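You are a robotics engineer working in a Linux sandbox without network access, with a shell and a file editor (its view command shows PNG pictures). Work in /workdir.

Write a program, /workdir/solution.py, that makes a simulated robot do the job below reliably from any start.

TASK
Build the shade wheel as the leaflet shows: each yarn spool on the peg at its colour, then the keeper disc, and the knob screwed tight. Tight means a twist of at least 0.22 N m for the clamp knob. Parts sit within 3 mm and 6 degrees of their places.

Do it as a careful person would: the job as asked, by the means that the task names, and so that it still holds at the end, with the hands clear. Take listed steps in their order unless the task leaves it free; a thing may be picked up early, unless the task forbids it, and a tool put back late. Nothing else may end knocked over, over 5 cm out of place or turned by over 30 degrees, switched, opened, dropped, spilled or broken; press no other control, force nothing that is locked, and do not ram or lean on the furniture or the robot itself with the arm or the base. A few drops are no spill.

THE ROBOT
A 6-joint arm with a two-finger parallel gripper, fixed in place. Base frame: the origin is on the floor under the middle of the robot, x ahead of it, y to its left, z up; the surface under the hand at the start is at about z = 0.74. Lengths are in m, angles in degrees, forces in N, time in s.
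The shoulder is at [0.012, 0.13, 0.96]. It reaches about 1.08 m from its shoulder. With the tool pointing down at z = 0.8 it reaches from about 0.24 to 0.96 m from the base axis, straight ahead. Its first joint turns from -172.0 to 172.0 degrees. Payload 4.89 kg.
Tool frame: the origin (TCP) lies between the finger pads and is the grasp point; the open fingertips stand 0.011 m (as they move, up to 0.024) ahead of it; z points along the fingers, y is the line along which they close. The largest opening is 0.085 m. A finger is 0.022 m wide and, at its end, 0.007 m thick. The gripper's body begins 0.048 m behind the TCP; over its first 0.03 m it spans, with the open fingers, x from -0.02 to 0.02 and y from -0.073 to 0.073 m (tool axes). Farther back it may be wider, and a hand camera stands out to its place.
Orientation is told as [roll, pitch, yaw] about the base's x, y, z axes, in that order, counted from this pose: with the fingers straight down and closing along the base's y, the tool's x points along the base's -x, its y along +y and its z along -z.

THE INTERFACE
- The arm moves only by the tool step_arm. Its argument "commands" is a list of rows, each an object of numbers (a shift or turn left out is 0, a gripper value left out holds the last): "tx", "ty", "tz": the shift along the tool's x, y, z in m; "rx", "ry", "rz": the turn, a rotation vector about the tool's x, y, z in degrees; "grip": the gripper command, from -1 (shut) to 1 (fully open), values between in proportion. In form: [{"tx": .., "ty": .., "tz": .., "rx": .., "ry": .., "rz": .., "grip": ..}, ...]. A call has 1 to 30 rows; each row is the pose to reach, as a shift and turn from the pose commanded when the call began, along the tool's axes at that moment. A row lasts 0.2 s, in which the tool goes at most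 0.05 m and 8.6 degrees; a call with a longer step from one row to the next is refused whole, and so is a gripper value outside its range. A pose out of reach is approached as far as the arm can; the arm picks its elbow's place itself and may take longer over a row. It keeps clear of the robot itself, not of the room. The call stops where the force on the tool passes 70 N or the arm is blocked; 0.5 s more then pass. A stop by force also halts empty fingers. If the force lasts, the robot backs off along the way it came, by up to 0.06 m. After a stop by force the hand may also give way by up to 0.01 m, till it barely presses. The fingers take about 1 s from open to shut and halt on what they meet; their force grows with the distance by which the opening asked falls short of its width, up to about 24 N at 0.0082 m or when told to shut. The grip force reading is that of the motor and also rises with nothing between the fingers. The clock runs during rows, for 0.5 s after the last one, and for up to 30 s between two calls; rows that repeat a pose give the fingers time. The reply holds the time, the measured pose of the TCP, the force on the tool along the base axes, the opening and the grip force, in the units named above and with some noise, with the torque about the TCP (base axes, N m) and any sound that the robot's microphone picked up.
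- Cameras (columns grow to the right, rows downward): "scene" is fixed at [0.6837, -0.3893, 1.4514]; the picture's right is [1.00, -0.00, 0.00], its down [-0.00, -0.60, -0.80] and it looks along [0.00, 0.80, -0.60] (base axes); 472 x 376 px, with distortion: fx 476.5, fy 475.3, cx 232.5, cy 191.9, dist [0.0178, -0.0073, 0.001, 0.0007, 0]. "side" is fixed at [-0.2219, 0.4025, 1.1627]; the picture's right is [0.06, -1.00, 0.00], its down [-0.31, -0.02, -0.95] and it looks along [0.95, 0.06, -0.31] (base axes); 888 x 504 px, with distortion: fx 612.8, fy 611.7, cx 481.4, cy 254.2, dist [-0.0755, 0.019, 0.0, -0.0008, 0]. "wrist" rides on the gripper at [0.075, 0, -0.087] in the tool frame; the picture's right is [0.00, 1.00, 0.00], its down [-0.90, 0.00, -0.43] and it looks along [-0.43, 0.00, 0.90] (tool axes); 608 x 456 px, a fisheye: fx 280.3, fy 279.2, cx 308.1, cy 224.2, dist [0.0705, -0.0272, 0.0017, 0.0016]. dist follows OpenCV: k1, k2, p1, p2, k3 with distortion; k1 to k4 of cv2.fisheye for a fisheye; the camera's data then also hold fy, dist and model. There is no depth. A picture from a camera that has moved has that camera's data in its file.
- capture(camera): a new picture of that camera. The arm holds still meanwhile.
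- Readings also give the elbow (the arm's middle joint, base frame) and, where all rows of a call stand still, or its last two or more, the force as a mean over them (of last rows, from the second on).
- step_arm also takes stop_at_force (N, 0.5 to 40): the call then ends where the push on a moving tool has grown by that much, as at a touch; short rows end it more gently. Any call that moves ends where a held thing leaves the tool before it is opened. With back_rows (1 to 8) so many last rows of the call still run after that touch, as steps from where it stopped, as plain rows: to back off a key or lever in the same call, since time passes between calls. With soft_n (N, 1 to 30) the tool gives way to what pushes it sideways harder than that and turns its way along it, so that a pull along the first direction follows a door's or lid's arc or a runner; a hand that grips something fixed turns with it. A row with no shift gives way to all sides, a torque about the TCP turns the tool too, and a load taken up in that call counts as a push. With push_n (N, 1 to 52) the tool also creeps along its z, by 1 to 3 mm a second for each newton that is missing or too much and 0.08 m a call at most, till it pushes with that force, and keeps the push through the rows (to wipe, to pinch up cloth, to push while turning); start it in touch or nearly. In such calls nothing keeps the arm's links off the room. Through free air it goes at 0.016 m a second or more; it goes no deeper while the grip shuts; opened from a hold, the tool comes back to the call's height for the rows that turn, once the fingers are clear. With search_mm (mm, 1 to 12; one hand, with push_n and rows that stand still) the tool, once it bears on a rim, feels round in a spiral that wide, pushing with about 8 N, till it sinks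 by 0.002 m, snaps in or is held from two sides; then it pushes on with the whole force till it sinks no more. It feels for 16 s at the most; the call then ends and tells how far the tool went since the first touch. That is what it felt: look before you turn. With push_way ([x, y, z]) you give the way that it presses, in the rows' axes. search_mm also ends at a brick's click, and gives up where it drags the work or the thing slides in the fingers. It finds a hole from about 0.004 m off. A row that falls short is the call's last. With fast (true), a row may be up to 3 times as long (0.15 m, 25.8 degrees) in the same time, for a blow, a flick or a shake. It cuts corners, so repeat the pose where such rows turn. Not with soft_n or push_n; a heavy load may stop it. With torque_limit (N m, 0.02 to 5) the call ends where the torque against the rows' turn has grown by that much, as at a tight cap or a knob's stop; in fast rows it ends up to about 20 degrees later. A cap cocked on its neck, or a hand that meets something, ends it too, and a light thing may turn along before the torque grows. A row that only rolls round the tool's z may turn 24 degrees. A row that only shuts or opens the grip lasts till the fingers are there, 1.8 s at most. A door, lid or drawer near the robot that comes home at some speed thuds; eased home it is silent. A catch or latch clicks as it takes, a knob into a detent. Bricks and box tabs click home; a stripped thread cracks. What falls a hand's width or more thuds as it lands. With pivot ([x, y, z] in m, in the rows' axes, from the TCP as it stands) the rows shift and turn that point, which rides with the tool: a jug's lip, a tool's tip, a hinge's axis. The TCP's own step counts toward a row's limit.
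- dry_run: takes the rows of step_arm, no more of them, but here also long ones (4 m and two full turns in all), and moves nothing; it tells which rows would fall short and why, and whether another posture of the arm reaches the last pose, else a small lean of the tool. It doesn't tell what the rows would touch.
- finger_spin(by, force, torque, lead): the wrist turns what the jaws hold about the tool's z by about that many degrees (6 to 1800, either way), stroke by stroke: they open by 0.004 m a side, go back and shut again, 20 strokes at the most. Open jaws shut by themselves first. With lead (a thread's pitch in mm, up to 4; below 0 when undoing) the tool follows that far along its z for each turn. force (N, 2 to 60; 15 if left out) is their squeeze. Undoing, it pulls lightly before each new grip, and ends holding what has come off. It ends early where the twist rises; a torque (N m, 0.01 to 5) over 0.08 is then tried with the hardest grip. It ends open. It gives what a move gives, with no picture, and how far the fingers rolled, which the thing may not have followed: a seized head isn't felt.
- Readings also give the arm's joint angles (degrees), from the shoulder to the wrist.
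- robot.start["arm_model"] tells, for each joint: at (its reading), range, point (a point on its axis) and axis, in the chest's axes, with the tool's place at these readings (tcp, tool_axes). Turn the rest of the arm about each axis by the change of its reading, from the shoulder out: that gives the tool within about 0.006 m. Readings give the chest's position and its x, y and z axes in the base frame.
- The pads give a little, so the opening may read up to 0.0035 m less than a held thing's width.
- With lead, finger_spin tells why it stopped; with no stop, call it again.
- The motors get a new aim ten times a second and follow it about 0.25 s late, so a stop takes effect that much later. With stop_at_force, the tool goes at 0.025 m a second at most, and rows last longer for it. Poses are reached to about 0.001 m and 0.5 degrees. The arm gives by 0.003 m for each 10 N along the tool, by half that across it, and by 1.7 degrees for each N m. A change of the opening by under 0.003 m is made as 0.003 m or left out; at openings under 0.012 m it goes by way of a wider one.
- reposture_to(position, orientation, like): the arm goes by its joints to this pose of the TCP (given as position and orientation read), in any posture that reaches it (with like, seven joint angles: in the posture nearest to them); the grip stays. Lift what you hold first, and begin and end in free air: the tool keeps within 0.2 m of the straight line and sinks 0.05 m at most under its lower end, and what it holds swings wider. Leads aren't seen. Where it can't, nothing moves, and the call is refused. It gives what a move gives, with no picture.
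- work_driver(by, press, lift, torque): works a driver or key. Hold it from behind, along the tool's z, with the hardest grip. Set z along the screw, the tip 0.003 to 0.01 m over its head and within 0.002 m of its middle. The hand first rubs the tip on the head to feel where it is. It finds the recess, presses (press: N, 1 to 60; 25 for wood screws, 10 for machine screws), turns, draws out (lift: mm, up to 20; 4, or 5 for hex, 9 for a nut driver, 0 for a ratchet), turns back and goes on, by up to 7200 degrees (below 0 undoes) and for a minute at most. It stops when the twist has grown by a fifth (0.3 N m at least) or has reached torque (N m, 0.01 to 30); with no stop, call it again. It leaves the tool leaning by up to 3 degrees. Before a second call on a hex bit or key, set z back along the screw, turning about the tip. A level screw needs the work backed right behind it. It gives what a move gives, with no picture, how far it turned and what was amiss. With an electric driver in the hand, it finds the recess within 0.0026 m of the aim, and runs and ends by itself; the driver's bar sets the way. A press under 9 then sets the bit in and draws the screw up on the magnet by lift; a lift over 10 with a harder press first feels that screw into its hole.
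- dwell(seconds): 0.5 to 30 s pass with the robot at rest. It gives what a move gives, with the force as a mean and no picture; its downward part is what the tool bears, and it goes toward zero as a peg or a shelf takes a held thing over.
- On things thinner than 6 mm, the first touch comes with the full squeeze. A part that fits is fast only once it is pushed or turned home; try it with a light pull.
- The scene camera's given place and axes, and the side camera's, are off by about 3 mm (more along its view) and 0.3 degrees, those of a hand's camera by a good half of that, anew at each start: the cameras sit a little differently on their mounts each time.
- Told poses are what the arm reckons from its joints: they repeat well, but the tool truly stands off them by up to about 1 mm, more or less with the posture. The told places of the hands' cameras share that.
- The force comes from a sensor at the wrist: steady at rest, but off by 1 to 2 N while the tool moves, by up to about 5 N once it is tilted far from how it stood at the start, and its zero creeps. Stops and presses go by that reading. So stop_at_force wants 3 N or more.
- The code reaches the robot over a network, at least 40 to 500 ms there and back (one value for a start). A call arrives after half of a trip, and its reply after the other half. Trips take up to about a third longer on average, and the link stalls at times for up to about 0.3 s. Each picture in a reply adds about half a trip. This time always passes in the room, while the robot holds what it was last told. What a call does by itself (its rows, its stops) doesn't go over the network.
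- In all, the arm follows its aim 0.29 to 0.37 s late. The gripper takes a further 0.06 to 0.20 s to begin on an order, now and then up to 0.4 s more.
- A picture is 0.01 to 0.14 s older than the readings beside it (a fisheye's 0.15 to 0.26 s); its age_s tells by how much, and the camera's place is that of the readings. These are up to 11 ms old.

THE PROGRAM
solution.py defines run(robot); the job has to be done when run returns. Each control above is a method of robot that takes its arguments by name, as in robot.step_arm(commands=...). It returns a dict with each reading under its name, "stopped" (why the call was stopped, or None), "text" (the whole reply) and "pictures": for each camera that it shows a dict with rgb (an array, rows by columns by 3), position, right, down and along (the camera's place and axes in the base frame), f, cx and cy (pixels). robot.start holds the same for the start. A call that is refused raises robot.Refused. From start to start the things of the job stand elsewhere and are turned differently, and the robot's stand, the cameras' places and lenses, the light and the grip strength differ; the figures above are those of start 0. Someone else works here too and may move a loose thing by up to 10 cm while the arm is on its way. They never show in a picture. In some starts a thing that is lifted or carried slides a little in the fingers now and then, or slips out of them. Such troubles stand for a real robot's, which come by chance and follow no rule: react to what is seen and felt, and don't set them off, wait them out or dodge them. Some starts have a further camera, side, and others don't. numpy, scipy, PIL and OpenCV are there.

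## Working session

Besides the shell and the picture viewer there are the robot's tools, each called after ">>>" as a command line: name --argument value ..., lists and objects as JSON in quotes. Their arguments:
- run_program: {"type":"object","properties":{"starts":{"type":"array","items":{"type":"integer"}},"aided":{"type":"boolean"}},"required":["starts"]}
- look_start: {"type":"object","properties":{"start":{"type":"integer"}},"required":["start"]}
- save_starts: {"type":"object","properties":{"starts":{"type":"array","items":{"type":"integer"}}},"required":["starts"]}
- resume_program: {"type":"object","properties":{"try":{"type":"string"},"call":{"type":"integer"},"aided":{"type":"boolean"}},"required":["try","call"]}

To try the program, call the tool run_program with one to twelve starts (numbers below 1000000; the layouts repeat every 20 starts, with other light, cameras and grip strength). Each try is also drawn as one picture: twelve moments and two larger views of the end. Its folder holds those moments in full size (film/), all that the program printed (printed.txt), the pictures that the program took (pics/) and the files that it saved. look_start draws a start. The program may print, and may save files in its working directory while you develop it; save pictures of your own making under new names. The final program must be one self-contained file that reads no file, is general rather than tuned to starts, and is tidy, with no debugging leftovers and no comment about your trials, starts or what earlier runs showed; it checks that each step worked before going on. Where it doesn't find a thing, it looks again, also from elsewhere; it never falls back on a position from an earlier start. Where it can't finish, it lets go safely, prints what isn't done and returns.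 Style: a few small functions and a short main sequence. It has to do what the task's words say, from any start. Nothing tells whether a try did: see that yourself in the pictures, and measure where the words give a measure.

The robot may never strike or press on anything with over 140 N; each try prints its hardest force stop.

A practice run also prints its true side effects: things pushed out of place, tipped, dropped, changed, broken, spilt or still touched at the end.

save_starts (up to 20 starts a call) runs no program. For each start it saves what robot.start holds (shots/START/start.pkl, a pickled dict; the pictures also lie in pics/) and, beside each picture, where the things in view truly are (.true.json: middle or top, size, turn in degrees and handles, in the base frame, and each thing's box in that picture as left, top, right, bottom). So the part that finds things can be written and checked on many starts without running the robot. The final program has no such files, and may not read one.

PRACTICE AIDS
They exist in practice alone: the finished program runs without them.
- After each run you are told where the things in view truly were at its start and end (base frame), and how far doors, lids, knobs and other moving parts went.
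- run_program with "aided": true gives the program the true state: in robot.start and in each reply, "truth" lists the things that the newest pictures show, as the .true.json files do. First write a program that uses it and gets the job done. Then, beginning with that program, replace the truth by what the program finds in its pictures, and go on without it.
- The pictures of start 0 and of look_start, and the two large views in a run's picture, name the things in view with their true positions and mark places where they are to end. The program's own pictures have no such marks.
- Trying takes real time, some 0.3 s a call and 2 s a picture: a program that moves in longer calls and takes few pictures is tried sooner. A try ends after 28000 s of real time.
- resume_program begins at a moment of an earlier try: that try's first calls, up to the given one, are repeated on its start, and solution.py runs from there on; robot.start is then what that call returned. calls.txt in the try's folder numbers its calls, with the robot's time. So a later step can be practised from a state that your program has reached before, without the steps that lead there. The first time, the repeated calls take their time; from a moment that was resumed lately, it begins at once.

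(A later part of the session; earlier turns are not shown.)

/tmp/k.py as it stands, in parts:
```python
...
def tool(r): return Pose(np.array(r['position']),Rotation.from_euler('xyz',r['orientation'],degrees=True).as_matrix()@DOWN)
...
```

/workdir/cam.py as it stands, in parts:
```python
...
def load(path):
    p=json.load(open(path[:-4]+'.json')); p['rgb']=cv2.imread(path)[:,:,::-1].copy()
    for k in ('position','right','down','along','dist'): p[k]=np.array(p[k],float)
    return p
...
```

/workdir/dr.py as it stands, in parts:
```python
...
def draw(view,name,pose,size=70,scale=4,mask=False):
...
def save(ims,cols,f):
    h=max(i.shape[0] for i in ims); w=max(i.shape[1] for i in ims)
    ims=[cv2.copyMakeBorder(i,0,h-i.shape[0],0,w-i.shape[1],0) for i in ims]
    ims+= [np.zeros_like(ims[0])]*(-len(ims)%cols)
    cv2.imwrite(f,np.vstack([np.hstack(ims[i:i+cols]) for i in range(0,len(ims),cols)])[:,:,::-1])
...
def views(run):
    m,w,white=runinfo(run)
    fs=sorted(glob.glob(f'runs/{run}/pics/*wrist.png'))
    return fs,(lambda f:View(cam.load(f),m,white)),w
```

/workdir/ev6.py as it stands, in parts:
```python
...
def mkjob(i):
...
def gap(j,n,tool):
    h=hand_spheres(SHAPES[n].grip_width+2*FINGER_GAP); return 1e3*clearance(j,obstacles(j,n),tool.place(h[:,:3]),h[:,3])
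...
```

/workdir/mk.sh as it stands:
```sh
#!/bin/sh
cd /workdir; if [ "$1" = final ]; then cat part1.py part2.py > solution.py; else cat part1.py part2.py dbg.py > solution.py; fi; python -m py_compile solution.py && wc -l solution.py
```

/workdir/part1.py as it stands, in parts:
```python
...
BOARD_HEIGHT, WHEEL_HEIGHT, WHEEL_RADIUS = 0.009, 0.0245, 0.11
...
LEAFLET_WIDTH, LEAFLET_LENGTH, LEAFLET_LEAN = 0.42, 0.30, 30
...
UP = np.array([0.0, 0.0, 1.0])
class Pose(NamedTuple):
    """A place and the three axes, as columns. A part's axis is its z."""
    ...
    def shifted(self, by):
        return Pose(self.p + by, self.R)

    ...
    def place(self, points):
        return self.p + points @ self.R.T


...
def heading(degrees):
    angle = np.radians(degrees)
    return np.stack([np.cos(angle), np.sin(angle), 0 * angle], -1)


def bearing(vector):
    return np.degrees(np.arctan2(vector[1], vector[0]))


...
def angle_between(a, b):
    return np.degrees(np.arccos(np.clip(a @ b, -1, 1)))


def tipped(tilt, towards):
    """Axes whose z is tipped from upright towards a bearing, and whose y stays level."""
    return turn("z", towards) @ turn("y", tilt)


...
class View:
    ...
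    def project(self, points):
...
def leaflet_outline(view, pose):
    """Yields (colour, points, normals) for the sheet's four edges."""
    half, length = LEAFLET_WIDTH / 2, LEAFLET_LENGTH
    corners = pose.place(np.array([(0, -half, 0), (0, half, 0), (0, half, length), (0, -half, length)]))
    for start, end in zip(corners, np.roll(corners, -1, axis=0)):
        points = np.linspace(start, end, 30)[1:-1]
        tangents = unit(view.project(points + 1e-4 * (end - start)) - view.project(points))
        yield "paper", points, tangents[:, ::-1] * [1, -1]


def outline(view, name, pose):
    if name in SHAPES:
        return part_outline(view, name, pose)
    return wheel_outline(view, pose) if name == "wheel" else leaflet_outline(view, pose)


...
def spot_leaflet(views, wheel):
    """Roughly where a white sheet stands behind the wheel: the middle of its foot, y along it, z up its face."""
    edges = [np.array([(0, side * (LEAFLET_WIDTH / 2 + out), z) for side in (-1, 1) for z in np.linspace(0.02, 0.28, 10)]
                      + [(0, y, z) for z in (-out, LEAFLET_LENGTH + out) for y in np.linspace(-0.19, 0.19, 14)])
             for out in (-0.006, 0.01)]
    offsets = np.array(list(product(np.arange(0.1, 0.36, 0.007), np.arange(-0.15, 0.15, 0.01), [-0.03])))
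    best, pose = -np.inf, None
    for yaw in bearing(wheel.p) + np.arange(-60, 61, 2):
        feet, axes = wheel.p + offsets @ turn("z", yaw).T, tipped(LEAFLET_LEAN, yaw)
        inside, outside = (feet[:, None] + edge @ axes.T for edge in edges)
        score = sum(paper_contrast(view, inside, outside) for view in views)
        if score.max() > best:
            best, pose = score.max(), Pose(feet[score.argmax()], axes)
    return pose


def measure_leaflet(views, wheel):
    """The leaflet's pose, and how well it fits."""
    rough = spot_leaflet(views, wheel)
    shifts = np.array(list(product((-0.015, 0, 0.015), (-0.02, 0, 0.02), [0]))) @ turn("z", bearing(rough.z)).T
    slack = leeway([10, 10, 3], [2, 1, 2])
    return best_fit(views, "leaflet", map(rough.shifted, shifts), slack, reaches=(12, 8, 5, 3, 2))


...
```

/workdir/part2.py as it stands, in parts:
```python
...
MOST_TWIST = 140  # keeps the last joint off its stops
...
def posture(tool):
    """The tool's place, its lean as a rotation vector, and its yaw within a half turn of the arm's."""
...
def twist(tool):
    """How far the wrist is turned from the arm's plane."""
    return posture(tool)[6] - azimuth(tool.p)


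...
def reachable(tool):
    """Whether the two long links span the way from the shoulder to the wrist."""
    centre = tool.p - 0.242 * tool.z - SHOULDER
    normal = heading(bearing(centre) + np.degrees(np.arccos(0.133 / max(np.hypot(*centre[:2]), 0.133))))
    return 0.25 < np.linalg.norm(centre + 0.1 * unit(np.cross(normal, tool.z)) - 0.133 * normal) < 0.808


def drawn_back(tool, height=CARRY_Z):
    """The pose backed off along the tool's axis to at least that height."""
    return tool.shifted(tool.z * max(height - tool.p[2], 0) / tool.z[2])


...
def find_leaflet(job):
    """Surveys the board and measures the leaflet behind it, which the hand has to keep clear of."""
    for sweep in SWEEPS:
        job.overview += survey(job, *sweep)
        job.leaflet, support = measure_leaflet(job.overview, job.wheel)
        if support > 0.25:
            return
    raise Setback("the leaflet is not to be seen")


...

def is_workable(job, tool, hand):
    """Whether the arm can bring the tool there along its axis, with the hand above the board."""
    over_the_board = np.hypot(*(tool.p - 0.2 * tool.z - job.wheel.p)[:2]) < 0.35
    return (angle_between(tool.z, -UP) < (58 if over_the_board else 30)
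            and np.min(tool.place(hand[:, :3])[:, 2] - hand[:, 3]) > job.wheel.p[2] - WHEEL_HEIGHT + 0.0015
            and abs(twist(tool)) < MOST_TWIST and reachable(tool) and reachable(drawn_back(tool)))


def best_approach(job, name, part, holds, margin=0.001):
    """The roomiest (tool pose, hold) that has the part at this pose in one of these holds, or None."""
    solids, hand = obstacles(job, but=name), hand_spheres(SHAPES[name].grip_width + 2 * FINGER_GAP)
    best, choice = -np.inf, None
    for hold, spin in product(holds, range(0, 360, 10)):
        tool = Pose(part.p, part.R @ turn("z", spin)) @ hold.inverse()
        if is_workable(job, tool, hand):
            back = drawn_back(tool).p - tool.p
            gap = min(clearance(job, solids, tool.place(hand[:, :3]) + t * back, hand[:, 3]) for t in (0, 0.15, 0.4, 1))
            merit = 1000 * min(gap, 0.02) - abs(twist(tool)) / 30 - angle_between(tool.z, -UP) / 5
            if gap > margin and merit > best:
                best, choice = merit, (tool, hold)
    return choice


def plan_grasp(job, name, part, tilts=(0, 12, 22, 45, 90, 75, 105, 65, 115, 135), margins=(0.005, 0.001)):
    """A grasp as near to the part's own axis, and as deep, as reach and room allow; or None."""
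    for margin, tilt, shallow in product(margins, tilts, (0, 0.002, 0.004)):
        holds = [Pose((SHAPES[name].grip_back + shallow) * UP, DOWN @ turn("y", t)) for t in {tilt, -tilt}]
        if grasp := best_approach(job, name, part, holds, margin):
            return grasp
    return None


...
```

```bash
cd /workdir && python - <<'EOF'
s=open('part1.py').read()
a=s.index('    edges = [np.array([(0, side'); b=s.index('    offsets = np.array(list(product(np.arange(0.1')
s=s[:a]+'''    half, length = LEAFLET_WIDTH / 2, LEAFLET_LENGTH
    edges = [np.array([(0, side * (half + out), z) for side in (-1, 1) for z in np.linspace(0.02, 0.28, 10)]
                      + [(0, y, z) for z in (-out, length + out) for y in np.linspace(-0.19, 0.19, 14)])
             for out in (-0.006, 0.01)]
'''+s[b:]
open('part1.py','w').write(s)
EOF
cat > /tmp/t.py <<'EOF'
import sys; sys.path.insert(0,'/workdir')
from dr import *
LF=pickle.load(open('/tmp/LF.pkl','rb'))
for i in (0,6,18):
    fs,V,w=views(f'011_start{i}')
    ov=[V(f) for f in [f for f in fs if '/000_' not in f][5:8]]
    p,s=measure_leaflet(ov,w); print(i,np.round((p.p-LF[i].p)*1e3,1),s)
    # wrong place: what support does nothing give?
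    for d in ([-.3,-.3,0],[.2,-.2,0]):
        p,s=measure_leaflet(ov,w.shifted(np.array(d))); print('   wrong',round(s,2))
EOF
python /tmp/t.py; ./mk.sh
```

```text
0 [-0.  0. -0.] 0.5773809523809523
   wrong 0.27
   wrong 0.2
6 [ 0.1 -0.   0. ] 0.5982142857142857
   wrong 0.26
   wrong 0.19
18 [ 0. -0. -0.] 0.5744047619047619
   wrong 0.29
   wrong 0.18
968 solution.py
```

```bash
cd /workdir && sed -i 's/        if support > 0.25:/        if support > 0.38:/' part2.py && grep -n "support > 0.38" part2.py && ./mk.sh
```

```text
208:        if support > 0.38:
968 solution.py
```

>>> run_program --starts '[21,22,23,26,29,31,32,33,35,36,38,39]'

```text
start 21: the program ran to its end; ended at 786 s after 414 calls; force stops 0; side effects: none; picture: runs/013_start21/film.png
truly, at the start (base frame, m): wheel base middle [0.514, 0.398, 0.803], turned -44.0 degrees; red yarn spool middle [0.337, 0.485, 0.771], turned 135.0 degrees; orange yarn spool middle [0.726, 0.136, 0.771], turned 124.0 degrees; yellow yarn spool middle [0.363, 0.711, 0.771], turned -125.0 degrees; green yarn spool middle [0.561, 0.216, 0.771], turned 155.0 degrees; teal yarn spool middle [0.199, 0.436, 0.762], turned 162.0 degrees; blue yarn spool middle [0.456, 0.616, 0.771], turned -52.0 degrees; purple yarn spool middle [0.634, 0.277, 0.771], turned -149.0 degrees; pink yarn spool middle [0.313, 0.575, 0.771], turned -14.0 degrees; brown yarn spool middle [0.4, 0.549, 0.771], turned 135.0 degrees; keeper disc middle [0.782, 0.238, 0.76], turned 135.0 degrees; clamp knob middle [0.729, 0.354, 0.762], turned 135.0 degrees; tie-dyed t-shirt middle [0.128, 0.76, 0.772], its own corners (two of the hem, then the upper outer ends) [[0.068, 0.813, 0.741], [0.125, 0.767, 0.741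], [0.093, 0.655, 0.741], [0.143, 0.853, 0.741]], the middle of its top edge [0.171, 0.684, 0.745], 21% lying open
truly, at the end (base frame, m): wheel base middle [0.514, 0.398, 0.803], turned -44.0 degrees; red yarn spool middle [0.465, 0.347, 0.795], turned 121.0 degrees; orange yarn spool middle [0.509, 0.328, 0.795], turned 103.0 degrees; yellow yarn spool middle [0.555, 0.342, 0.795], turned -154.0 degrees; green yarn spool middle [0.581, 0.381, 0.795], turned -173.0 degrees; teal yarn spool middle [0.576, 0.429, 0.795], turned 180.0 degrees; blue yarn spool middle [0.541, 0.462, 0.795], turned -132.0 degrees; purple yarn spool middle [0.494, 0.465, 0.795], turned -154.0 degrees; pink yarn spool middle [0.456, 0.437, 0.795], turned -28.0 degrees; brown yarn spool middle [0.444, 0.39, 0.795], turned 172.0 degrees; keeper disc middle [0.514, 0.399, 0.83], turned 149.0 degrees; clamp knob middle [0.514, 0.398, 0.855], turned 128.0 degrees; yarn board middle [0.535, 0.414, 0.744], turned -45.0 degrees; shade wheel leaflet middle [0.725, 0.604, 0.873], turned -45.0 degrees
red: it has moved
green: stopped in row 7: the held thing left the tool; the commanded pose is now the measured one
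The shade wheel is built and its knob is tight.

start 22: the program ran to its end; ended at 860 s after 421 calls; force stops 0; side effects: none; picture: runs/013_start22/film.png
truly, at the start (base frame, m): wheel base middle [0.662, 0.4, 0.803], turned -45.0 degrees; red yarn spool middle [0.443, 0.45, 0.771], turned 135.0 degrees; orange yarn spool middle [0.791, 0.057, 0.771], turned 112.0 degrees; yellow yarn spool middle [0.614, 0.719, 0.762], turned -123.0 degrees; green yarn spool middle [0.519, 0.23, 0.762], turned 59.0 degrees; teal yarn spool middle [0.36, 0.552, 0.771], turned 21.0 degrees; blue yarn spool middle [0.604, 0.59, 0.771], turned -118.0 degrees; purple yarn spool middle [0.752, 0.247, 0.771], turned -88.0 degrees; pink yarn spool middle [0.413, 0.594, 0.771], turned 140.0 degrees; brown yarn spool middle [0.506, 0.479, 0.771], turned 116.0 degrees; keeper disc middle [0.893, 0.19, 0.76], turned -159.0 degrees; clamp knob middle [0.835, 0.319, 0.762], turned 135.0 degrees
truly, at the end (base frame, m): wheel base middle [0.662, 0.4, 0.803], turned -45.0 degrees; red yarn spool middle [0.612, 0.35, 0.795], turned 69.0 degrees; orange yarn spool middle [0.655, 0.33, 0.795], turned 96.0 degrees; yellow yarn spool middle [0.702, 0.343, 0.795], turned -88.0 degrees; green yarn spool middle [0.729, 0.382, 0.795], turned 73.0 degrees; teal yarn spool middle [0.725, 0.429, 0.795], turned 48.0 degrees; blue yarn spool middle [0.691, 0.464, 0.795], turned 173.0 degrees; purple yarn spool middle [0.644, 0.468, 0.795], turned -92.0 degrees; pink yarn spool middle [0.604, 0.44, 0.795], turned 105.0 degrees; brown yarn spool middle [0.592, 0.394, 0.795], turned 168.0 degrees; keeper disc middle [0.662, 0.401, 0.83], turned -136.0 degrees; clamp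 knob middle [0.662, 0.4, 0.855], turned 126.0 degrees; yarn board middle [0.641, 0.379, 0.744], turned -45.0 degrees; shade wheel leaflet middle [0.831, 0.569, 0.873], turned -45.0 degrees
orange: it has moved
The shade wheel is built and its knob is tight.

start 23: the program ran to its end; ended at 908 s after 399 calls; force stops 0; side effects: none; picture: runs/013_start23/film.png
truly, at the start (base frame, m): wheel base middle [0.585, -0.05, 0.803], turned 93.0 degrees; red yarn spool middle [0.482, 0.137, 0.771], turned -108.0 degrees; orange yarn spool middle [0.475, -0.3, 0.771], turned 154.0 degrees; yellow yarn spool middle [0.762, 0.278, 0.771], turned -18.0 degrees; green yarn spool middle [0.56, -0.268, 0.771], turned -136.0 degrees; teal yarn spool middle [0.476, 0.254, 0.771], turned 154.0 degrees; blue yarn spool middle [0.721, 0.126, 0.771], turned 157.0 degrees; purple yarn spool middle [0.637, -0.268, 0.771], turned 117.0 degrees; pink yarn spool middle [0.637, 0.295, 0.771], turned -164.0 degrees; brown yarn spool middle [0.636, 0.123, 0.771], turned -120.0 degrees; keeper disc middle [0.658, -0.403, 0.76], turned 176.0 degrees; clamp knob middle [0.701, -0.234, 0.762], turned -71.0 degrees; yarn board middle [0.621, -0.085, 0.744], turned -90.0 degrees; bandana middle [0.586, -0.56, 0.765], its own corners [[0.565, -0.58, 0.741], [0.492, -0.507, 0.747], [0.572, -0.609, 0.765], [0.709, -0.566, 0.741]], 17% lying open
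truly, at the end (base frame, m): wheel base middle [0.585, -0.05, 0.803], turned 93.0 degrees; red yarn spool middle [0.655, -0.046, 0.795], turned 134.0 degrees; orange yarn spool middle [0.636, -0.002, 0.795], turned 148.0 degrees; yellow yarn spool middle [0.594, 0.019, 0.795], turned -50.0 degrees; green yarn spool middle [0.547, 0.009, 0.795], turned -101.0 degrees; teal yarn spool middle [0.518, -0.029, 0.795], turned 166.0 degrees; blue yarn spool middle [0.52, -0.076, 0.795], turned 77.0 degrees; purple yarn spool middle [0.552, -0.111, 0.795], turned 114.0 degrees; pink yarn spool middle [0.6, -0.119, 0.795], turned 155.0 degrees; brown yarn spool middle [0.641, -0.093, 0.795], turned -76.0 degrees; keeper disc middle [0.585, -0.05, 0.83], turned -165.0 degrees; clamp knob middle [0.585, -0.05, 0.855], turned -78.0 degrees; yarn board middle [0.621, -0.085, 0.744], turned -90.0 degrees; shade wheel leaflet middle [0.89, -0.085, 0.873], turned -90.0 degrees
red: it has moved
The shade wheel is built and its knob is tight.

start 26: the program ran to its end; ended at 321 s after 202 calls; force stops 0; side effects: none; picture: runs/013_start26/film.png
truly, at the start (base frame, m): wheel base middle [0.591, 0.471, 0.803], turned -45.0 degrees; red yarn spool middle [0.346, 0.54, 0.771], turned 6.0 degrees; orange yarn spool middle [0.61, 0.081, 0.762], turned 15.0 degrees; yellow yarn spool middle [0.535, 0.769, 0.757], turned -53.0 degrees; green yarn spool middle [0.518, 0.293, 0.771], turned -168.0 degrees; teal yarn spool middle [0.308, 0.584, 0.771], turned 135.0 degrees; blue yarn spool middle [0.529, 0.649, 0.771], turned -146.0 degrees; purple yarn spool middle [0.686, 0.315, 0.771], turned -146.0 degrees; pink yarn spool middle [0.351, 0.663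, 0.771], turned 75.0 degrees; brown yarn spool middle [0.433, 0.551, 0.771], turned -137.0 degrees; keeper disc middle [0.817, 0.273, 0.76], turned 135.0 degrees; clamp knob middle [0.725, 0.389, 0.762], turned -48.0 degrees; yarn board middle [0.57, 0.45, 0.744], turned -45.0 degrees
truly, at the end (base frame, m): wheel base middle [0.591, 0.471, 0.803], turned -45.0 degrees; red yarn spool middle [0.542, 0.422, 0.795], turned -112.0 degrees; orange yarn spool middle [0.586, 0.401, 0.795], turned 4.0 degrees; yellow yarn spool middle [0.535, 0.769, 0.757], turned -53.0 degrees; green yarn spool middle [0.518, 0.293, 0.771], turned -168.0 degrees; teal yarn spool middle [0.308, 0.584, 0.771], turned 135.0 degrees; blue yarn spool middle [0.529, 0.649, 0.771], turned -146.0 degrees; purple yarn spool middle [0.686, 0.315, 0.771], turned -146.0 degrees; pink yarn spool middle [0.351, 0.663, 0.771], turned 75.0 degrees; brown yarn spool middle [0.433, 0.551, 0.771], turned -137.0 degrees; keeper disc middle [0.817, 0.273, 0.76], turned 135.0 degrees; clamp knob middle [0.725, 0.389, 0.762], turned -48.0 degrees; yarn board middle [0.57, 0.45, 0.744], turned -45.0 degrees; tie-dyed t-shirt middle [0.163, 0.795, 0.772], its own corners (two of the hem, then the upper outer ends) [[0.104, 0.848, 0.741], [0.161, 0.802, 0.741], [0.128, 0.691, 0.741], [0.179, 0.888, 0.741]], the middle of its top edge [0.206, 0.719, 0.745], 21% lying open
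yellow: there is no room to grasp it
yellow: there is no room to grasp it
yellow: there is no room to grasp it
yellow: there is no room to grasp it
yellow: there is no room to grasp it
yellow: there is no room to grasp it
yellow: there is no room to grasp it
Stopped: the yellow part could not be put on. Not done: yellow, green, teal, blue, purple, pink, brown, disc, knob

start 29: the program ran to its end; ended at 994 s after 435 calls; force stops 0; side effects: none; picture: runs/013_start29/film.png
truly, at the start (base frame, m): wheel base middle [0.662, 0.4, 0.803], turned -45.0 degrees; red yarn spool middle [0.455, 0.482, 0.771], turned -20.0 degrees; orange yarn spool middle [0.779, 0.17, 0.771], turned -130.0 degrees; yellow yarn spool middle [0.496, 0.653, 0.771], turned 132.0 degrees; green yarn spool middle [0.622, 0.146, 0.767], turned -27.0 degrees; teal yarn spool middle [0.278, 0.417, 0.762], turned -114.0 degrees; blue yarn spool middle [0.559, 0.593, 0.771], turned 3.0 degrees; purple yarn spool middle [0.724, 0.252, 0.771], turned -83.0 degrees; pink yarn spool middle [0.377, 0.629, 0.771], turned -46.0 degrees; brown yarn spool middle [0.528, 0.54, 0.771], turned 127.0 degrees; keeper disc middle [0.888, 0.202, 0.76], turned 135.0 degrees; clamp knob middle [0.808, 0.308, 0.762], turned -124.0 degrees; yarn board middle [0.641, 0.379, 0.744], turned -45.0 degrees
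truly, at the end (base frame, m): wheel base middle [0.662, 0.4, 0.803], turned -45.0 degrees; red yarn spool middle [0.612, 0.351, 0.795], turned -88.0 degrees; orange yarn spool middle [0.655, 0.331, 0.795], turned -146.0 degrees; yellow yarn spool middle [0.702, 0.342, 0.795], turned 102.0 degrees; green yarn spool middle [0.729, 0.382, 0.795], turned 2.0 degrees; teal yarn spool middle [0.726, 0.43, 0.795], turned -92.0 degrees; blue yarn spool middle [0.691, 0.464, 0.795], turned -73.0 degrees; purple yarn spool middle [0.643, 0.468, 0.795], turned -40.0 degrees; pink yarn spool middle [0.604, 0.441, 0.795], turned -86.0 degrees; brown yarn spool middle [0.592, 0.394, 0.795], turned 170.0 degrees; keeper disc middle [0.662, 0.4, 0.83], turned 147.0 degrees; clamp knob middle [0.662, 0.4, 0.855], turned -146.0 degrees; yarn board middle [0.641, 0.379, 0.744], turned -45.0 degrees; shade wheel leaflet middle [0.843, 0.57, 0.873], turned -45.0 degrees
yellow: it has moved
The shade wheel is built and its knob is tight.

start 31: the program ran to its end; ended at 730 s after 386 calls; force stops 0; side effects: none; picture: runs/013_start31/film.png
truly, at the start (base frame, m): wheel base middle [0.556, 0.436, 0.803], turned -45.0 degrees; red yarn spool middle [0.33, 0.52, 0.771], turned -43.0 degrees; orange yarn spool middle [0.684, 0.138, 0.771], turned -113.0 degrees; yellow yarn spool middle [0.351, 0.723, 0.771], turned -117.0 degrees; green yarn spool middle [0.5, 0.237, 0.771], turned 32.0 degrees; teal yarn spool middle [0.24, 0.557, 0.771], turned 167.0 degrees; blue yarn spool middle [0.458, 0.649, 0.771], turned 28.0 degrees; purple yarn spool middle [0.66, 0.272, 0.771], turned -78.0 degrees; pink yarn spool middle [0.268, 0.622, 0.771],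 turned -105.0 degrees; brown yarn spool middle [0.395, 0.506, 0.771], turned 40.0 degrees; keeper disc middle [0.796, 0.228, 0.76], turned 147.0 degrees; clamp knob middle [0.723, 0.337, 0.762], turned -160.0 degrees; yarn board middle [0.535, 0.414, 0.744], turned -45.0 degrees
truly, at the end (base frame, m): wheel base middle [0.556, 0.435, 0.803], turned -45.0 degrees; red yarn spool middle [0.506, 0.386, 0.795], turned -91.0 degrees; orange yarn spool middle [0.549, 0.365, 0.795], turned -133.0 degrees; yellow yarn spool middle [0.596, 0.378, 0.795], turned -149.0 degrees; green yarn spool middle [0.623, 0.417, 0.795], turned 46.0 degrees; teal yarn spool middle [0.619, 0.464, 0.795], turned 176.0 degrees; blue yarn spool middle [0.585, 0.499, 0.795], turned -50.0 degrees; purple yarn spool middle [0.537, 0.503, 0.795], turned -90.0 degrees; pink yarn spool middle [0.498, 0.475, 0.795], turned -118.0 degrees; brown yarn spool middle [0.486, 0.429, 0.795], turned 75.0 degrees; keeper disc middle [0.556, 0.436, 0.83], turned 171.0 degrees; clamp knob middle [0.556, 0.435, 0.855], turned -173.0 degrees; yarn board middle [0.535, 0.414, 0.744], turned -45.0 degrees; shade wheel leaflet middle [0.733, 0.604, 0.873], turned -46.0 degrees
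The shade wheel is built and its knob is tight.

start 32: the program ran to its end; ended at 370 s after 202 calls; force stops 0; side effects: none; picture: runs/013_start32/film.png
truly, at the start (base frame, m): wheel base middle [0.614, 0.418, 0.803], turned -135.0 degrees; red yarn spool middle [0.4, 0.512, 0.771], turned -44.0 degrees; orange yarn spool middle [0.756, 0.17, 0.771], turned -71.0 degrees; yellow yarn spool middle [0.556, 0.819, 0.757], turned 143.0 degrees; green yarn spool middle [0.655, 0.221, 0.771], turned 163.0 degrees; teal yarn spool middle [0.329, 0.629, 0.771], turned -6.0 degrees; blue yarn spool middle [0.59, 0.675, 0.771], turned -143.0 degrees; purple yarn spool middle [0.768, 0.322, 0.771], turned 135.0 degrees; pink yarn spool middle [0.384, 0.668, 0.771], turned -88.0 degrees; brown yarn spool middle [0.527, 0.583, 0.771], turned -103.0 degrees; keeper disc middle [0.876, 0.258, 0.76], turned -16.0 degrees; clamp knob middle [0.812, 0.38, 0.762], turned 80.0 degrees
truly, at the end (base frame, m): wheel base middle [0.614, 0.418, 0.803], turned -135.0 degrees; red yarn spool middle [0.564, 0.467, 0.795], turned -51.0 degrees; orange yarn spool middle [0.545, 0.423, 0.795], turned -30.0 degrees; yellow yarn spool middle [0.556, 0.819, 0.757], turned 143.0 degrees; green yarn spool middle [0.655, 0.221, 0.771], turned 163.0 degrees; teal yarn spool middle [0.329, 0.629, 0.771], turned -6.0 degrees; blue yarn spool middle [0.59, 0.675, 0.771], turned -143.0 degrees; purple yarn spool middle [0.768, 0.322, 0.771], turned 135.0 degrees; pink yarn spool middle [0.384, 0.668, 0.771], turned -88.0 degrees; brown yarn spool middle [0.527, 0.583, 0.771], turned -103.0 degrees; keeper disc middle [0.876, 0.258, 0.76], turned -16.0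 degrees; clamp knob middle [0.812, 0.38, 0.762], turned 80.0 degrees; yarn board middle [0.641, 0.45, 0.744], turned -45.0 degrees; tie-dyed t-shirt middle [0.234, 0.795, 0.772], its own corners (two of the hem, then the upper outer ends) [[0.174, 0.848, 0.741], [0.231, 0.802, 0.741], [0.199, 0.691, 0.741], [0.249, 0.888, 0.741]], the middle of its top edge [0.277, 0.719, 0.745], 21% lying open
yellow: there is no room to grasp it
yellow: there is no room to grasp it
yellow: there is no room to grasp it
yellow: there is no room to grasp it
yellow: there is no room to grasp it
yellow: there is no room to grasp it
yellow: there is no room to grasp it
Stopped: the yellow part could not be put on. Not done: yellow, green, teal, blue, purple, pink, brown, disc, knob

start 33: the program ran to its end; ended at 936 s after 401 calls; force stops 0; side effects: none; picture: runs/013_start33/film.png
truly, at the start (base frame, m): wheel base middle [0.626, 0.365, 0.803], turned -45.0 degrees; red yarn spool middle [0.378, 0.484, 0.771], turned 61.0 degrees; orange yarn spool middle [0.694, 0.134, 0.771], turned -175.0 degrees; yellow yarn spool middle [0.432, 0.695, 0.771], turned -68.0 degrees; green yarn spool middle [0.6, 0.159, 0.771], turned -84.0 degrees; teal yarn spool middle [0.248, 0.476, 0.771], turned -75.0 degrees; blue yarn spool middle [0.532, 0.513, 0.771], turned -116.0 degrees; purple yarn spool middle [0.733, 0.216, 0.771], turned 135.0 degrees; pink yarn spool middle [0.347, 0.579, 0.771], turned 95.0 degrees; brown yarn spool middle [0.461, 0.475, 0.771], turned -35.0 degrees; keeper disc middle [0.838, 0.146, 0.76], turned -125.0 degrees; clamp knob middle [0.815, 0.32, 0.762], turned -37.0 degrees; yarn board middle [0.605, 0.344, 0.744], turned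 -45.0 degrees
truly, at the end (base frame, m): wheel base middle [0.626, 0.365, 0.803], turned -45.0 degrees; red yarn spool middle [0.576, 0.315, 0.795], turned -10.0 degrees; orange yarn spool middle [0.62, 0.295, 0.795], turned 158.0 degrees; yellow yarn spool middle [0.666, 0.307, 0.795], turned -99.0 degrees; green yarn spool middle [0.694, 0.346, 0.795], turned -57.0 degrees; teal yarn spool middle [0.689, 0.394, 0.795], turned -53.0 degrees; blue yarn spool middle [0.656, 0.429, 0.795], turned 175.0 degrees; purple yarn spool middle [0.608, 0.433, 0.795], turned 132.0 degrees; pink yarn spool middle [0.569, 0.405, 0.795], turned 64.0 degrees; brown yarn spool middle [0.556, 0.358, 0.795], turned 14.0 degrees; keeper disc middle [0.626, 0.366, 0.83], turned -96.0 degrees; clamp knob middle [0.626, 0.365, 0.855], turned -46.0 degrees; yarn board middle [0.605, 0.344, 0.744], turned -45.0 degrees; shade wheel leaflet middle [0.816, 0.532, 0.873], turned -45.0 degrees
pink: the fingers missed it
The shade wheel is built and its knob is tight.

start 35: the program ran to its end; ended at 809 s after 415 calls; force stops 0; side effects: none; picture: runs/013_start35/film.png
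truly, at the start (base frame, m): wheel base middle [0.586, -0.222, 0.803], turned -90.0 degrees; red yarn spool middle [0.528, 0.035, 0.771], turned -48.0 degrees; orange yarn spool middle [0.426, -0.441, 0.762], turned 146.0 degrees; yellow yarn spool middle [0.693, 0.171, 0.771], turned -55.0 degrees; green yarn spool middle [0.531, -0.365, 0.771], turned 90.0 degrees; teal yarn spool middle [0.476, 0.143, 0.771], turned -91.0 degrees; blue yarn spool middle [0.755, 0.03, 0.771], turned -91.0 degrees; purple yarn spool middle [0.606, -0.372, 0.771], turned -160.0 degrees; pink yarn spool middle [0.614, 0.121, 0.771], turned 67.0 degrees; brown yarn spool middle [0.653, 0.03, 0.771], turned -113.0 degrees; keeper disc middle [0.671, -0.485, 0.76], turned 90.0 degrees; clamp knob middle [0.716, -0.365, 0.762], turned 90.0 degrees; tie-dyed t-shirt middle [0.577, 0.347, 0.772], its own corners (two of the hem, then the upper outer ends) [[0.573, 0.426, 0.741], [0.581, 0.354, 0.741], [0.479, 0.298, 0.741], [0.654, 0.402, 0.741]], the middle of its top edge [0.554, 0.263, 0.745], 21% lying open
truly, at the end (base frame, m): wheel base middle [0.586, -0.222, 0.803], turned -90.0 degrees; red yarn spool middle [0.515, -0.222, 0.795], turned -108.0 degrees; orange yarn spool middle [0.532, -0.267, 0.795], turned 84.0 degrees; yellow yarn spool middle [0.574, -0.291, 0.795], turned -108.0 degrees; green yarn spool middle [0.621, -0.283, 0.795], turned 40.0 degrees; teal yarn spool middle [0.651, -0.246, 0.795], turned -66.0 degrees; blue yarn spool middle [0.652, -0.198, 0.795], turned -161.0 degrees; purple yarn spool middle [0.62, -0.161, 0.795], turned -131.0 degrees; pink yarn spool middle [0.573, -0.153, 0.795], turned -7.0 degrees; brown yarn spool middle [0.531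, -0.177, 0.795], turned -56.0 degrees; keeper disc middle [0.586, -0.222, 0.83], turned 105.0 degrees; clamp knob middle [0.586, -0.222, 0.855], turned 69.0 degrees; yarn board middle [0.621, -0.185, 0.744], turned -90.0 degrees; shade wheel leaflet middle [0.89, -0.185, 0.873], turned -90.0 degrees
orange: stopped in row 6: the held thing left the tool; the commanded pose is now the measured one
pink: it has moved
The shade wheel is built and its knob is tight.

start 36: the program ran to its end; ended at 852 s after 401 calls; force stops 0; side effects: none; picture: runs/013_start36/film.png
truly, at the start (base frame, m): wheel base middle [0.651, -0.085, 0.803], turned -90.0 degrees; red yarn spool middle [0.469, 0.132, 0.771], turned -128.0 degrees; orange yarn spool middle [0.557, -0.34, 0.771], turned -124.0 degrees; yellow yarn spool middle [0.757, 0.274, 0.771], turned -69.0 degrees; green yarn spool middle [0.48, -0.166, 0.771], turned -130.0 degrees; teal yarn spool middle [0.49, 0.273, 0.771], turned -111.0 degrees; blue yarn spool middle [0.734, 0.067, 0.771], turned -143.0 degrees; purple yarn spool middle [0.577, -0.262, 0.771], turned 163.0 degrees; pink yarn spool middle [0.6, 0.238, 0.771], turned 136.0 degrees; brown yarn spool middle [0.631, 0.133, 0.771], turned -175.0 degrees; keeper disc middle [0.671, -0.385, 0.76], turned 90.0 degrees; clamp knob middle [0.748, -0.233, 0.762], turned 127.0 degrees; yarn board middle [0.621, -0.085, 0.744], turned -90.0 degrees
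truly, at the end (base frame, m): wheel base middle [0.651, -0.085, 0.803], turned -90.0 degrees; red yarn spool middle [0.581, -0.085, 0.795], turned 152.0 degrees; orange yarn spool middle [0.598, -0.13, 0.795], turned -135.0 degrees; yellow yarn spool middle [0.639, -0.154, 0.795], turned -96.0 degrees; green yarn spool middle [0.686, -0.146, 0.795], turned -127.0 degrees; teal yarn spool middle [0.716, -0.108, 0.795], turned -104.0 degrees; blue yarn spool middle [0.717, -0.061, 0.795], turned 139.0 degrees; purple yarn spool middle [0.686, -0.024, 0.795], turned 162.0 degrees; pink yarn spool middle [0.639, -0.015, 0.795], turned 92.0 degrees; brown yarn spool middle [0.597, -0.039, 0.795], turned -140.0 degrees; keeper disc middle [0.651, -0.085, 0.83], turned 116.0 degrees; clamp knob middle [0.651, -0.085, 0.855], turned 127.0 degrees; yarn board middle [0.621, -0.085, 0.744], turned -90.0 degrees; shade wheel leaflet middle [0.892, -0.08, 0.873], turned -90.0 degrees
green: the fingers missed it
The shade wheel is built and its knob is tight.

start 38: the program ran to its end; ended at 949 s after 496 calls; force stops 0; side effects: none; picture: runs/013_start38/film.png
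truly, at the start (base frame, m): wheel base middle [0.672, 0.477, 0.803], turned -47.0 degrees; red yarn spool middle [0.328, 0.411, 0.762], turned -163.0 degrees; orange yarn spool middle [0.788, 0.175, 0.771], turned -156.0 degrees; yellow yarn spool middle [0.452, 0.766, 0.771], turned 30.0 degrees; green yarn spool middle [0.629, 0.169, 0.757], turned 141.0 degrees; teal yarn spool middle [0.293, 0.611, 0.771], turned -34.0 degrees; blue yarn spool middle [0.57, 0.648, 0.771], turned 135.0 degrees; purple yarn spool middle [0.768, 0.322, 0.771], turned 135.0 degrees; pink yarn spool middle [0.388, 0.699, 0.771], turned 16.0 degrees; brown yarn spool middle [0.458, 0.58, 0.771], turned 0.0 degrees; keeper disc middle [0.888, 0.273, 0.76], turned 135.0 degrees; clamp knob middle [0.837, 0.425, 0.762], turned 173.0 degrees; tie-dyed t-shirt middle [0.234, 0.795, 0.772], its own corners (two of the hem, then the upper outer ends) [[0.174, 0.848, 0.741], [0.231, 0.802, 0.741], [0.199, 0.691, 0.741], [0.249, 0.888, 0.741]], the middle of its top edge [0.277, 0.719, 0.745], 21% lying open
truly, at the end (base frame, m): wheel base middle [0.672, 0.477, 0.803], turned -46.0 degrees; red yarn spool middle [0.622, 0.429, 0.795], turned 121.0 degrees; orange yarn spool middle [0.664, 0.408, 0.795], turned -179.0 degrees; yellow yarn spool middle [0.711, 0.419, 0.795], turned -4.0 degrees; green yarn spool middle [0.739, 0.457, 0.795], turned -91.0 degrees; teal yarn spool middle [0.737, 0.505, 0.795], turned -20.0 degrees; blue yarn spool middle [0.703, 0.541, 0.795], turned 49.0 degrees; purple yarn spool middle [0.655, 0.545, 0.795], turned 128.0 degrees; pink yarn spool middle [0.616, 0.519, 0.795], turned -21.0 degrees; brown yarn spool middle [0.602, 0.473, 0.795],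 turned 35.0 degrees; keeper disc middle [0.672, 0.478, 0.83], turned 147.0 degrees; clamp knob middle [0.672, 0.477, 0.855], turned 163.0 degrees; yarn board middle [0.641, 0.45, 0.744], turned -45.0 degrees; shade wheel leaflet middle [0.831, 0.64, 0.873], turned -45.0 degrees
blue: it has moved
blue: stopped in row 6: the held thing left the tool; the commanded pose is now the measured one
The shade wheel is built and its knob is tight.

start 39: the program ran to its end; ended at 872 s after 385 calls; force stops 0; side effects: none; picture: runs/013_start39/film.png
truly, at the start (base frame, m): wheel base middle [0.614, 0.394, 0.803], turned 124.0 degrees; red yarn spool middle [0.408, 0.45, 0.771], turned 14.0 degrees; orange yarn spool middle [0.74, 0.11, 0.771], turned -90.0 degrees; yellow yarn spool middle [0.439, 0.685, 0.771], turned 3.0 degrees; green yarn spool middle [0.665, 0.148, 0.771], turned 160.0 degrees; teal yarn spool middle [0.345, 0.535, 0.771], turned -37.0 degrees; blue yarn spool middle [0.582, 0.61, 0.771], turned -14.0 degrees; purple yarn spool middle [0.742, 0.259, 0.771], turned -105.0 degrees; pink yarn spool middle [0.369, 0.643, 0.771], turned 44.0 degrees; brown yarn spool middle [0.503, 0.512, 0.771], turned 135.0 degrees; keeper disc middle [0.886, 0.202, 0.76], turned 135.0 degrees; clamp knob middle [0.821, 0.342, 0.762], turned -8.0 degrees; tie-dyed t-shirt middle [0.234, 0.724, 0.772], its own corners (two of the hem, then the upper outer ends) [[0.174, 0.777, 0.741], [0.231, 0.732, 0.741], [0.199, 0.62, 0.741], [0.249, 0.817, 0.741]], the middle of its top edge [0.277, 0.649, 0.745], 21% lying open
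truly, at the end (base frame, m): wheel base middle [0.614, 0.394, 0.803], turned 124.0 degrees; red yarn spool middle [0.673, 0.433, 0.795], turned 56.0 degrees; orange yarn spool middle [0.634, 0.462, 0.795], turned -112.0 degrees; yellow yarn spool middle [0.586, 0.458, 0.795], turned -31.0 degrees; green yarn spool middle [0.551, 0.425, 0.795], turned -176.0 degrees; teal yarn spool middle [0.546, 0.377, 0.795], turned -23.0 degrees; blue yarn spool middle [0.573, 0.338, 0.795], turned 48.0 degrees; purple yarn spool middle [0.618, 0.324, 0.795], turned -124.0 degrees; pink yarn spool middle [0.662, 0.343, 0.795], turned -10.0 degrees; brown yarn spool middle [0.684, 0.386, 0.795], turned 129.0 degrees; keeper disc middle [0.615, 0.394, 0.83], turned 158.0 degrees; clamp knob middle [0.614, 0.394, 0.855], turned -7.0 degrees; yarn board middle [0.637, 0.378, 0.744], turned -45.0 degrees; shade wheel leaflet middle [0.84, 0.573, 0.873], turned -45.0 degrees
The shade wheel is built and its knob is tight.
```

```bash
cd /workdir; for s in 26 32; do grep "measure_leaflet\|find_wheel\|yellow" runs/013_start$s/debug.txt | grep -v survey | cut -c1-200 | head -9; grep survey runs/013_start$s/debug.txt | tail -1; done; python - <<'EOF'
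from ev6 import *
for i in (6,12):
    j=mkjob(i); print(i,j.leaflet.p.round(4),bearing(j.leaflet.z),j.loose['yellow'].p,bearing(j.loose['yellow'].z))
    g=plan_grasp(j,'yellow',j.loose['yellow']); print(posture(g[0]).round(3),g[1].p)
EOF
```

```text
 find_wheel -> None P([591.0, 471.2, 773.9] t0.0@8 x@-134.8) mount [ 1.  -0.5  4. ] [-0.14  0.08 -0.12] white [0.02 0.09]
 measure_leaflet -> (P([696.8, 579.0, 746.5] t29.8@45 x@45.7), 0.640) 
      measure yellow (P([535.0, 770.0, 756.6] t87.7@37 x@-0.1), 0.850)
  locate yellow -> P([535.0, 770.0, 756.6] t87.7@37 x@36.9) 
   plan_grasp yellow -> None 
      measure yellow (P([533.0, 769.0, 758.9] t87.5@37 x@-84.8), 0.716)
      measure yellow (P([535.1, 770.4, 756.4] t88.5@37 x@-15.2), 0.833)
  locate yellow -> P([535.1, 770.4, 756.4] t88.5@37 x@36.9) 
   plan_grasp yellow -> None 
   survey -> (., ., .) yellowP([533.4, 769.5, 758.3] t88.6@36 x@-144.1) greenP([518.9, 294.2, 770.7] t0.0@0 x@-164.8) tealP([307.3, 584.5, 771.3] t0.0@0 x@82.5) blueP([527.3, 649.6, 772.6] t0.0@0 x@-175.5) purpleP([687.0, 316.9, 769.9] t0.0@0 x@-65.4) pinkP([350.2, 662.7, 771.9] t0.0@0 x@57.3) brownP([432.7, 551.3, 771.7] t0.0@0 x@-2.9) discP([819.5, 274.7, 758.8] t0.0@0 x@-172.9) knobP([726.0, 390.6, 760.7] t0.0@0 x@-164.3)
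 find_wheel -> None P([614.5, 418.5, 773.9] t0.0@-47 x@135.4) mount [-0.5 -0.3 -1.9] [0.02 0.34 0.12] white [0. 0.]
 measure_leaflet -> (P([761.9, 571.9, 746.2] t29.8@45 x@45.4), 0.554) 
      measure yellow (P([556.4, 819.9, 757.0] t88.0@53 x@54.5), 0.908)
  locate yellow -> P([556.4, 819.9, 757.0] t88.0@53 x@52.7) 
   plan_grasp yellow -> None 
      measure yellow (P([555.1, 818.1, 759.3] t89.3@-127 x@-136.0), 0.824)
      measure yellow (P([556.5, 820.3, 756.6] t88.8@52 x@51.6), 0.908)
  locate yellow -> P([556.5, 820.3, 756.6] t88.8@52 x@52.5) 
   plan_grasp yellow -> None 
   survey -> (., ., .) yellowP([555.0, 817.8, 759.7] t89.3@53 x@-127.0) greenP([656.3, 222.5, 770.6] t0.0@0 x@11.2) tealP([328.6, 627.7, 773.7] t0.0@0 x@-131.9) blueP([588.9, 674.8, 772.8] t0.0@0 x@-142.5) purpleP([768.5, 323.7, 770.7] t0.0@0 x@-49.2) pinkP([383.5, 668.3, 772.2] t0.0@0 x@76.6) brownP([526.2, 583.6, 772.5] t0.0@0 x@-60.6) knobP([811.7, 379.6, 762.8] t6.4@-134 x@-134.0)
6 [0.6976 0.5775 0.7473] 44.27337361416947 [0.535 0.769 0.758] 37.0
[  0.531   0.766   0.775   9.027 -11.98    0.     37.   ] [0.     0.     0.0175]
12 [0.7619 0.5702 0.7455] 44.678378850609676 [0.556 0.819 0.758] 53.0
[ 0.553  0.815  0.775 11.98  -9.027  0.    53.   ] [0.     0.     0.0175]
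```

```bash
cd /workdir && sed -i 's/product(margins, tilts, (0, 0.002, 0.004))/product(margins, tilts, (0, 0.002, 0.004, 0.006))/' part2.py && cat > ev9.py <<'EOF'
from ev6 import *
import collections
rng=np.random.default_rng(0)
for i,p,b,lf,ly in ((6,[.535,.770,.7566],37,[.6968,.579,.7465],45.3),(12,[.5564,.8199,.757],53,[.7619,.5719,.7462],45.2)):
    cnt=collections.Counter()
    for k in range(40):
        j=mkjob(i); j.leaflet=Pose(lf+rng.normal(0,.001,3),tipped(30,ly+rng.normal(0,.6)))
        j.loose['yellow']=P=Pose(p+rng.normal(0,.0006,3),tipped(rng.uniform(86.5,91),b+rng.normal(0,1)))
        g=plan_grasp(j,'yellow',P)
        cnt[None if g is None else (round(angle_between(g[1].z,-UP)),round(g[1].p[2]*1e3-13.5),int(gap(j,'yellow',g[0])>5))]+=1
    print(i,cnt)
EOF
python ev9.py; ls runs/013_start26/pics | grep wrist.png | tail -32 | head -4
```

```text
6 Counter({(105, 6, 0): 18, None: 17, (105, 4, 0): 3, (90, 6, 0): 2})
12 Counter({(105, 6, 1): 35, (105, 4, 1): 5})
124_wrist.png
127_wrist.png
132_wrist.png
135_wrist.png
```

```bash
cd /workdir && python - <<'EOF'
from dr import *
fs,V,w=views('013_start26')
L=Pose(np.array([.6968,.579,.7465]),tipped(29.8,45.3)); P=Pose(np.array([.535,.770,.7566]),tipped(87.7,37))
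ims=[]
for f in fs:
    v=V(f)
    if np.linalg.norm(v.camera.p-P.p)<.33 and len(ims)<2:
        im=draw(v,'yellow',P,size=110,scale=3); c=v.project(P.p)
        for col,pts,n in outline(v,'leaflet',L):
            for q in v.project(pts): cv2.circle(im,tuple(np.round((q-c+110)*3).astype(int)),2,(255,0,0),-1)
        ims.append(im); print(f)
save(ims,2,'v/a.png')
EOF
```

```text
runs/013_start26/pics/114_wrist.png
runs/013_start26/pics/117_wrist.png
```

View /workdir/v/a.png

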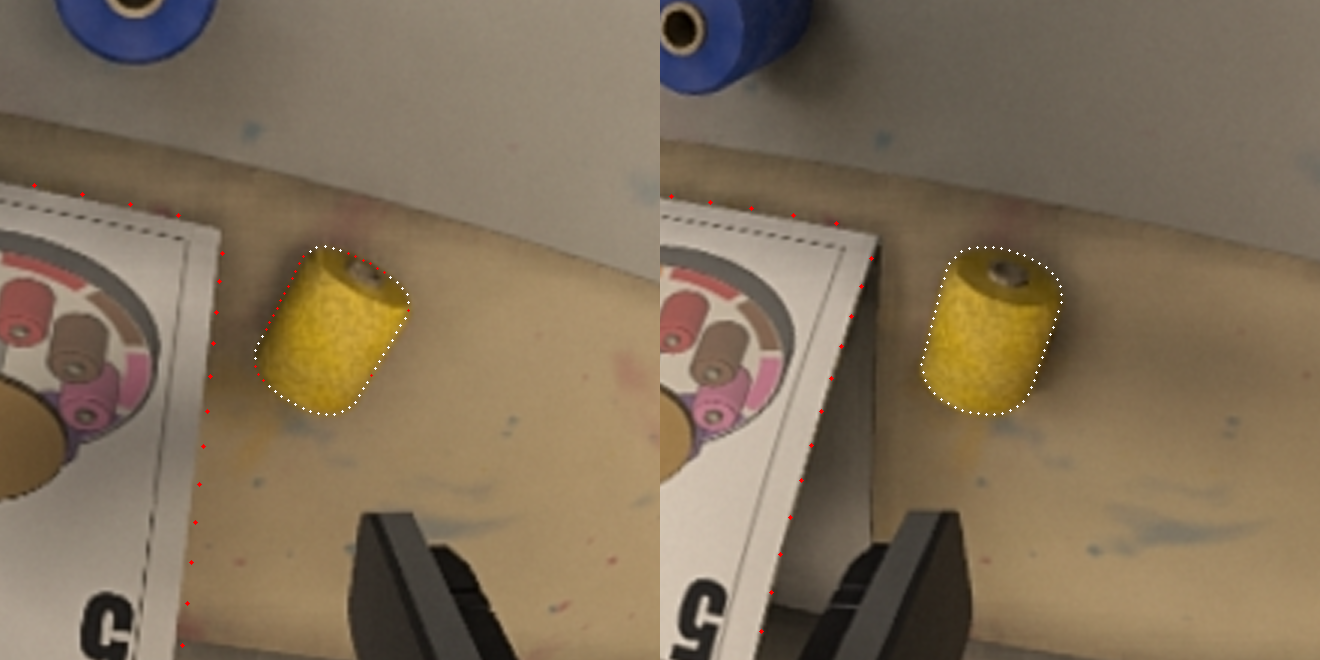

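```bash
cd /workdir && python - <<'EOF'
s=open('part2.py').read()
a=s.index('def is_workable'); b=s.index('def best_approach')
s=s[:a]+'''def floor_under(job, points):
    """The height of the board, or of the table from the leaflet's foot on, where the board has ended."""
    behind = (points - job.leaflet.p) @ heading(bearing(job.leaflet.z)) > 0
    return job.wheel.p[2] - WHEEL_HEIGHT - BOARD_HEIGHT * behind


def is_workable(job, tool, hand):
    """Whether the arm can bring the tool there along its axis, with the hand above the board."""
    over_the_board = np.hypot(*(tool.p - 0.2 * tool.z - job.wheel.p)[:2]) < 0.35
    spheres = tool.place(hand[:, :3])
    return (angle_between(tool.z, -UP) < (58 if over_the_board else 32)
            and np.min(spheres[:, 2] - hand[:, 3] - floor_under(job, spheres)) > 0.0015
            and abs(twist(tool)) < MOST_TWIST and reachable(tool) and reachable(drawn_back(tool)))


'''+s[b:]
open('part2.py','w').write(s)
EOF
sed -i 's/int(gap(j,.yellow.,g\[0\])>5))/int(gap(j,"yellow",g[0])\/\/3*3),round(angle_between(g[0].z,-UP)\/5)*5)/' ev9.py; python ev9.py; python ev6.py | grep ":"
```

```text
6 Counter({(105, 6, 6, 25): 20, (105, 6, 3, 25): 9, (105, 2, 0, 20): 4, (105, 4, 0, 20): 1, (105, 4, 3, 20): 1, (105, 2, 0, 15): 1, (105, 4, 3, 25): 1, (105, 0, 0, 15): 1, (105, 2, 3, 20): 1, (115, 6, 3, 30): 1})
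12 Counter({(105, 0, 54, 15): 22, (105, 0, 51, 15): 6, (105, 0, 57, 15): 6, (105, 0, 54, 20): 3, (105, 0, 51, 20): 2, (105, 0, 57, 20): 1})
0 disc:12/l12/g106 0/l0/g68 seat g15 | knob:12/l12/g25 0/l0/g32 seat g7 minseat 7 1s
2 yellow:12/l12/g14 0/l0/g47 seat g14 minseat 7 1s
6 yellow:105/l25/g7 45/l45/g12 0/l0/g34 seat g14 minseat 7 1s
7 green:90/l0/g119 45/l45/g21 0/l0/g34 seat g14 minseat 7 1s
8 red:90/l0/g9 45/l45/g15 0/l0/g34 seat g14 minseat 7 1s
10 green:90/l0/g118 45/l45/g28 0/l0/g34 seat g14 minseat 7 1s
12 yellow:105/l15/g57 45/l45/g26 0/l0/g32 seat g14 minseat 7 1s
17 teal:90/l0/g119 45/l45/g20 0/l0/g38 seat g14 | disc:12/l12/g81 0/l0/g143 seat g15 | knob:12/l12/g30 0/l0/g38 seat g7 minseat 7 2s
18 green:90/l0/g142 45/l45/g16 0/l0/g36 seat g14 minseat 7 1s
```

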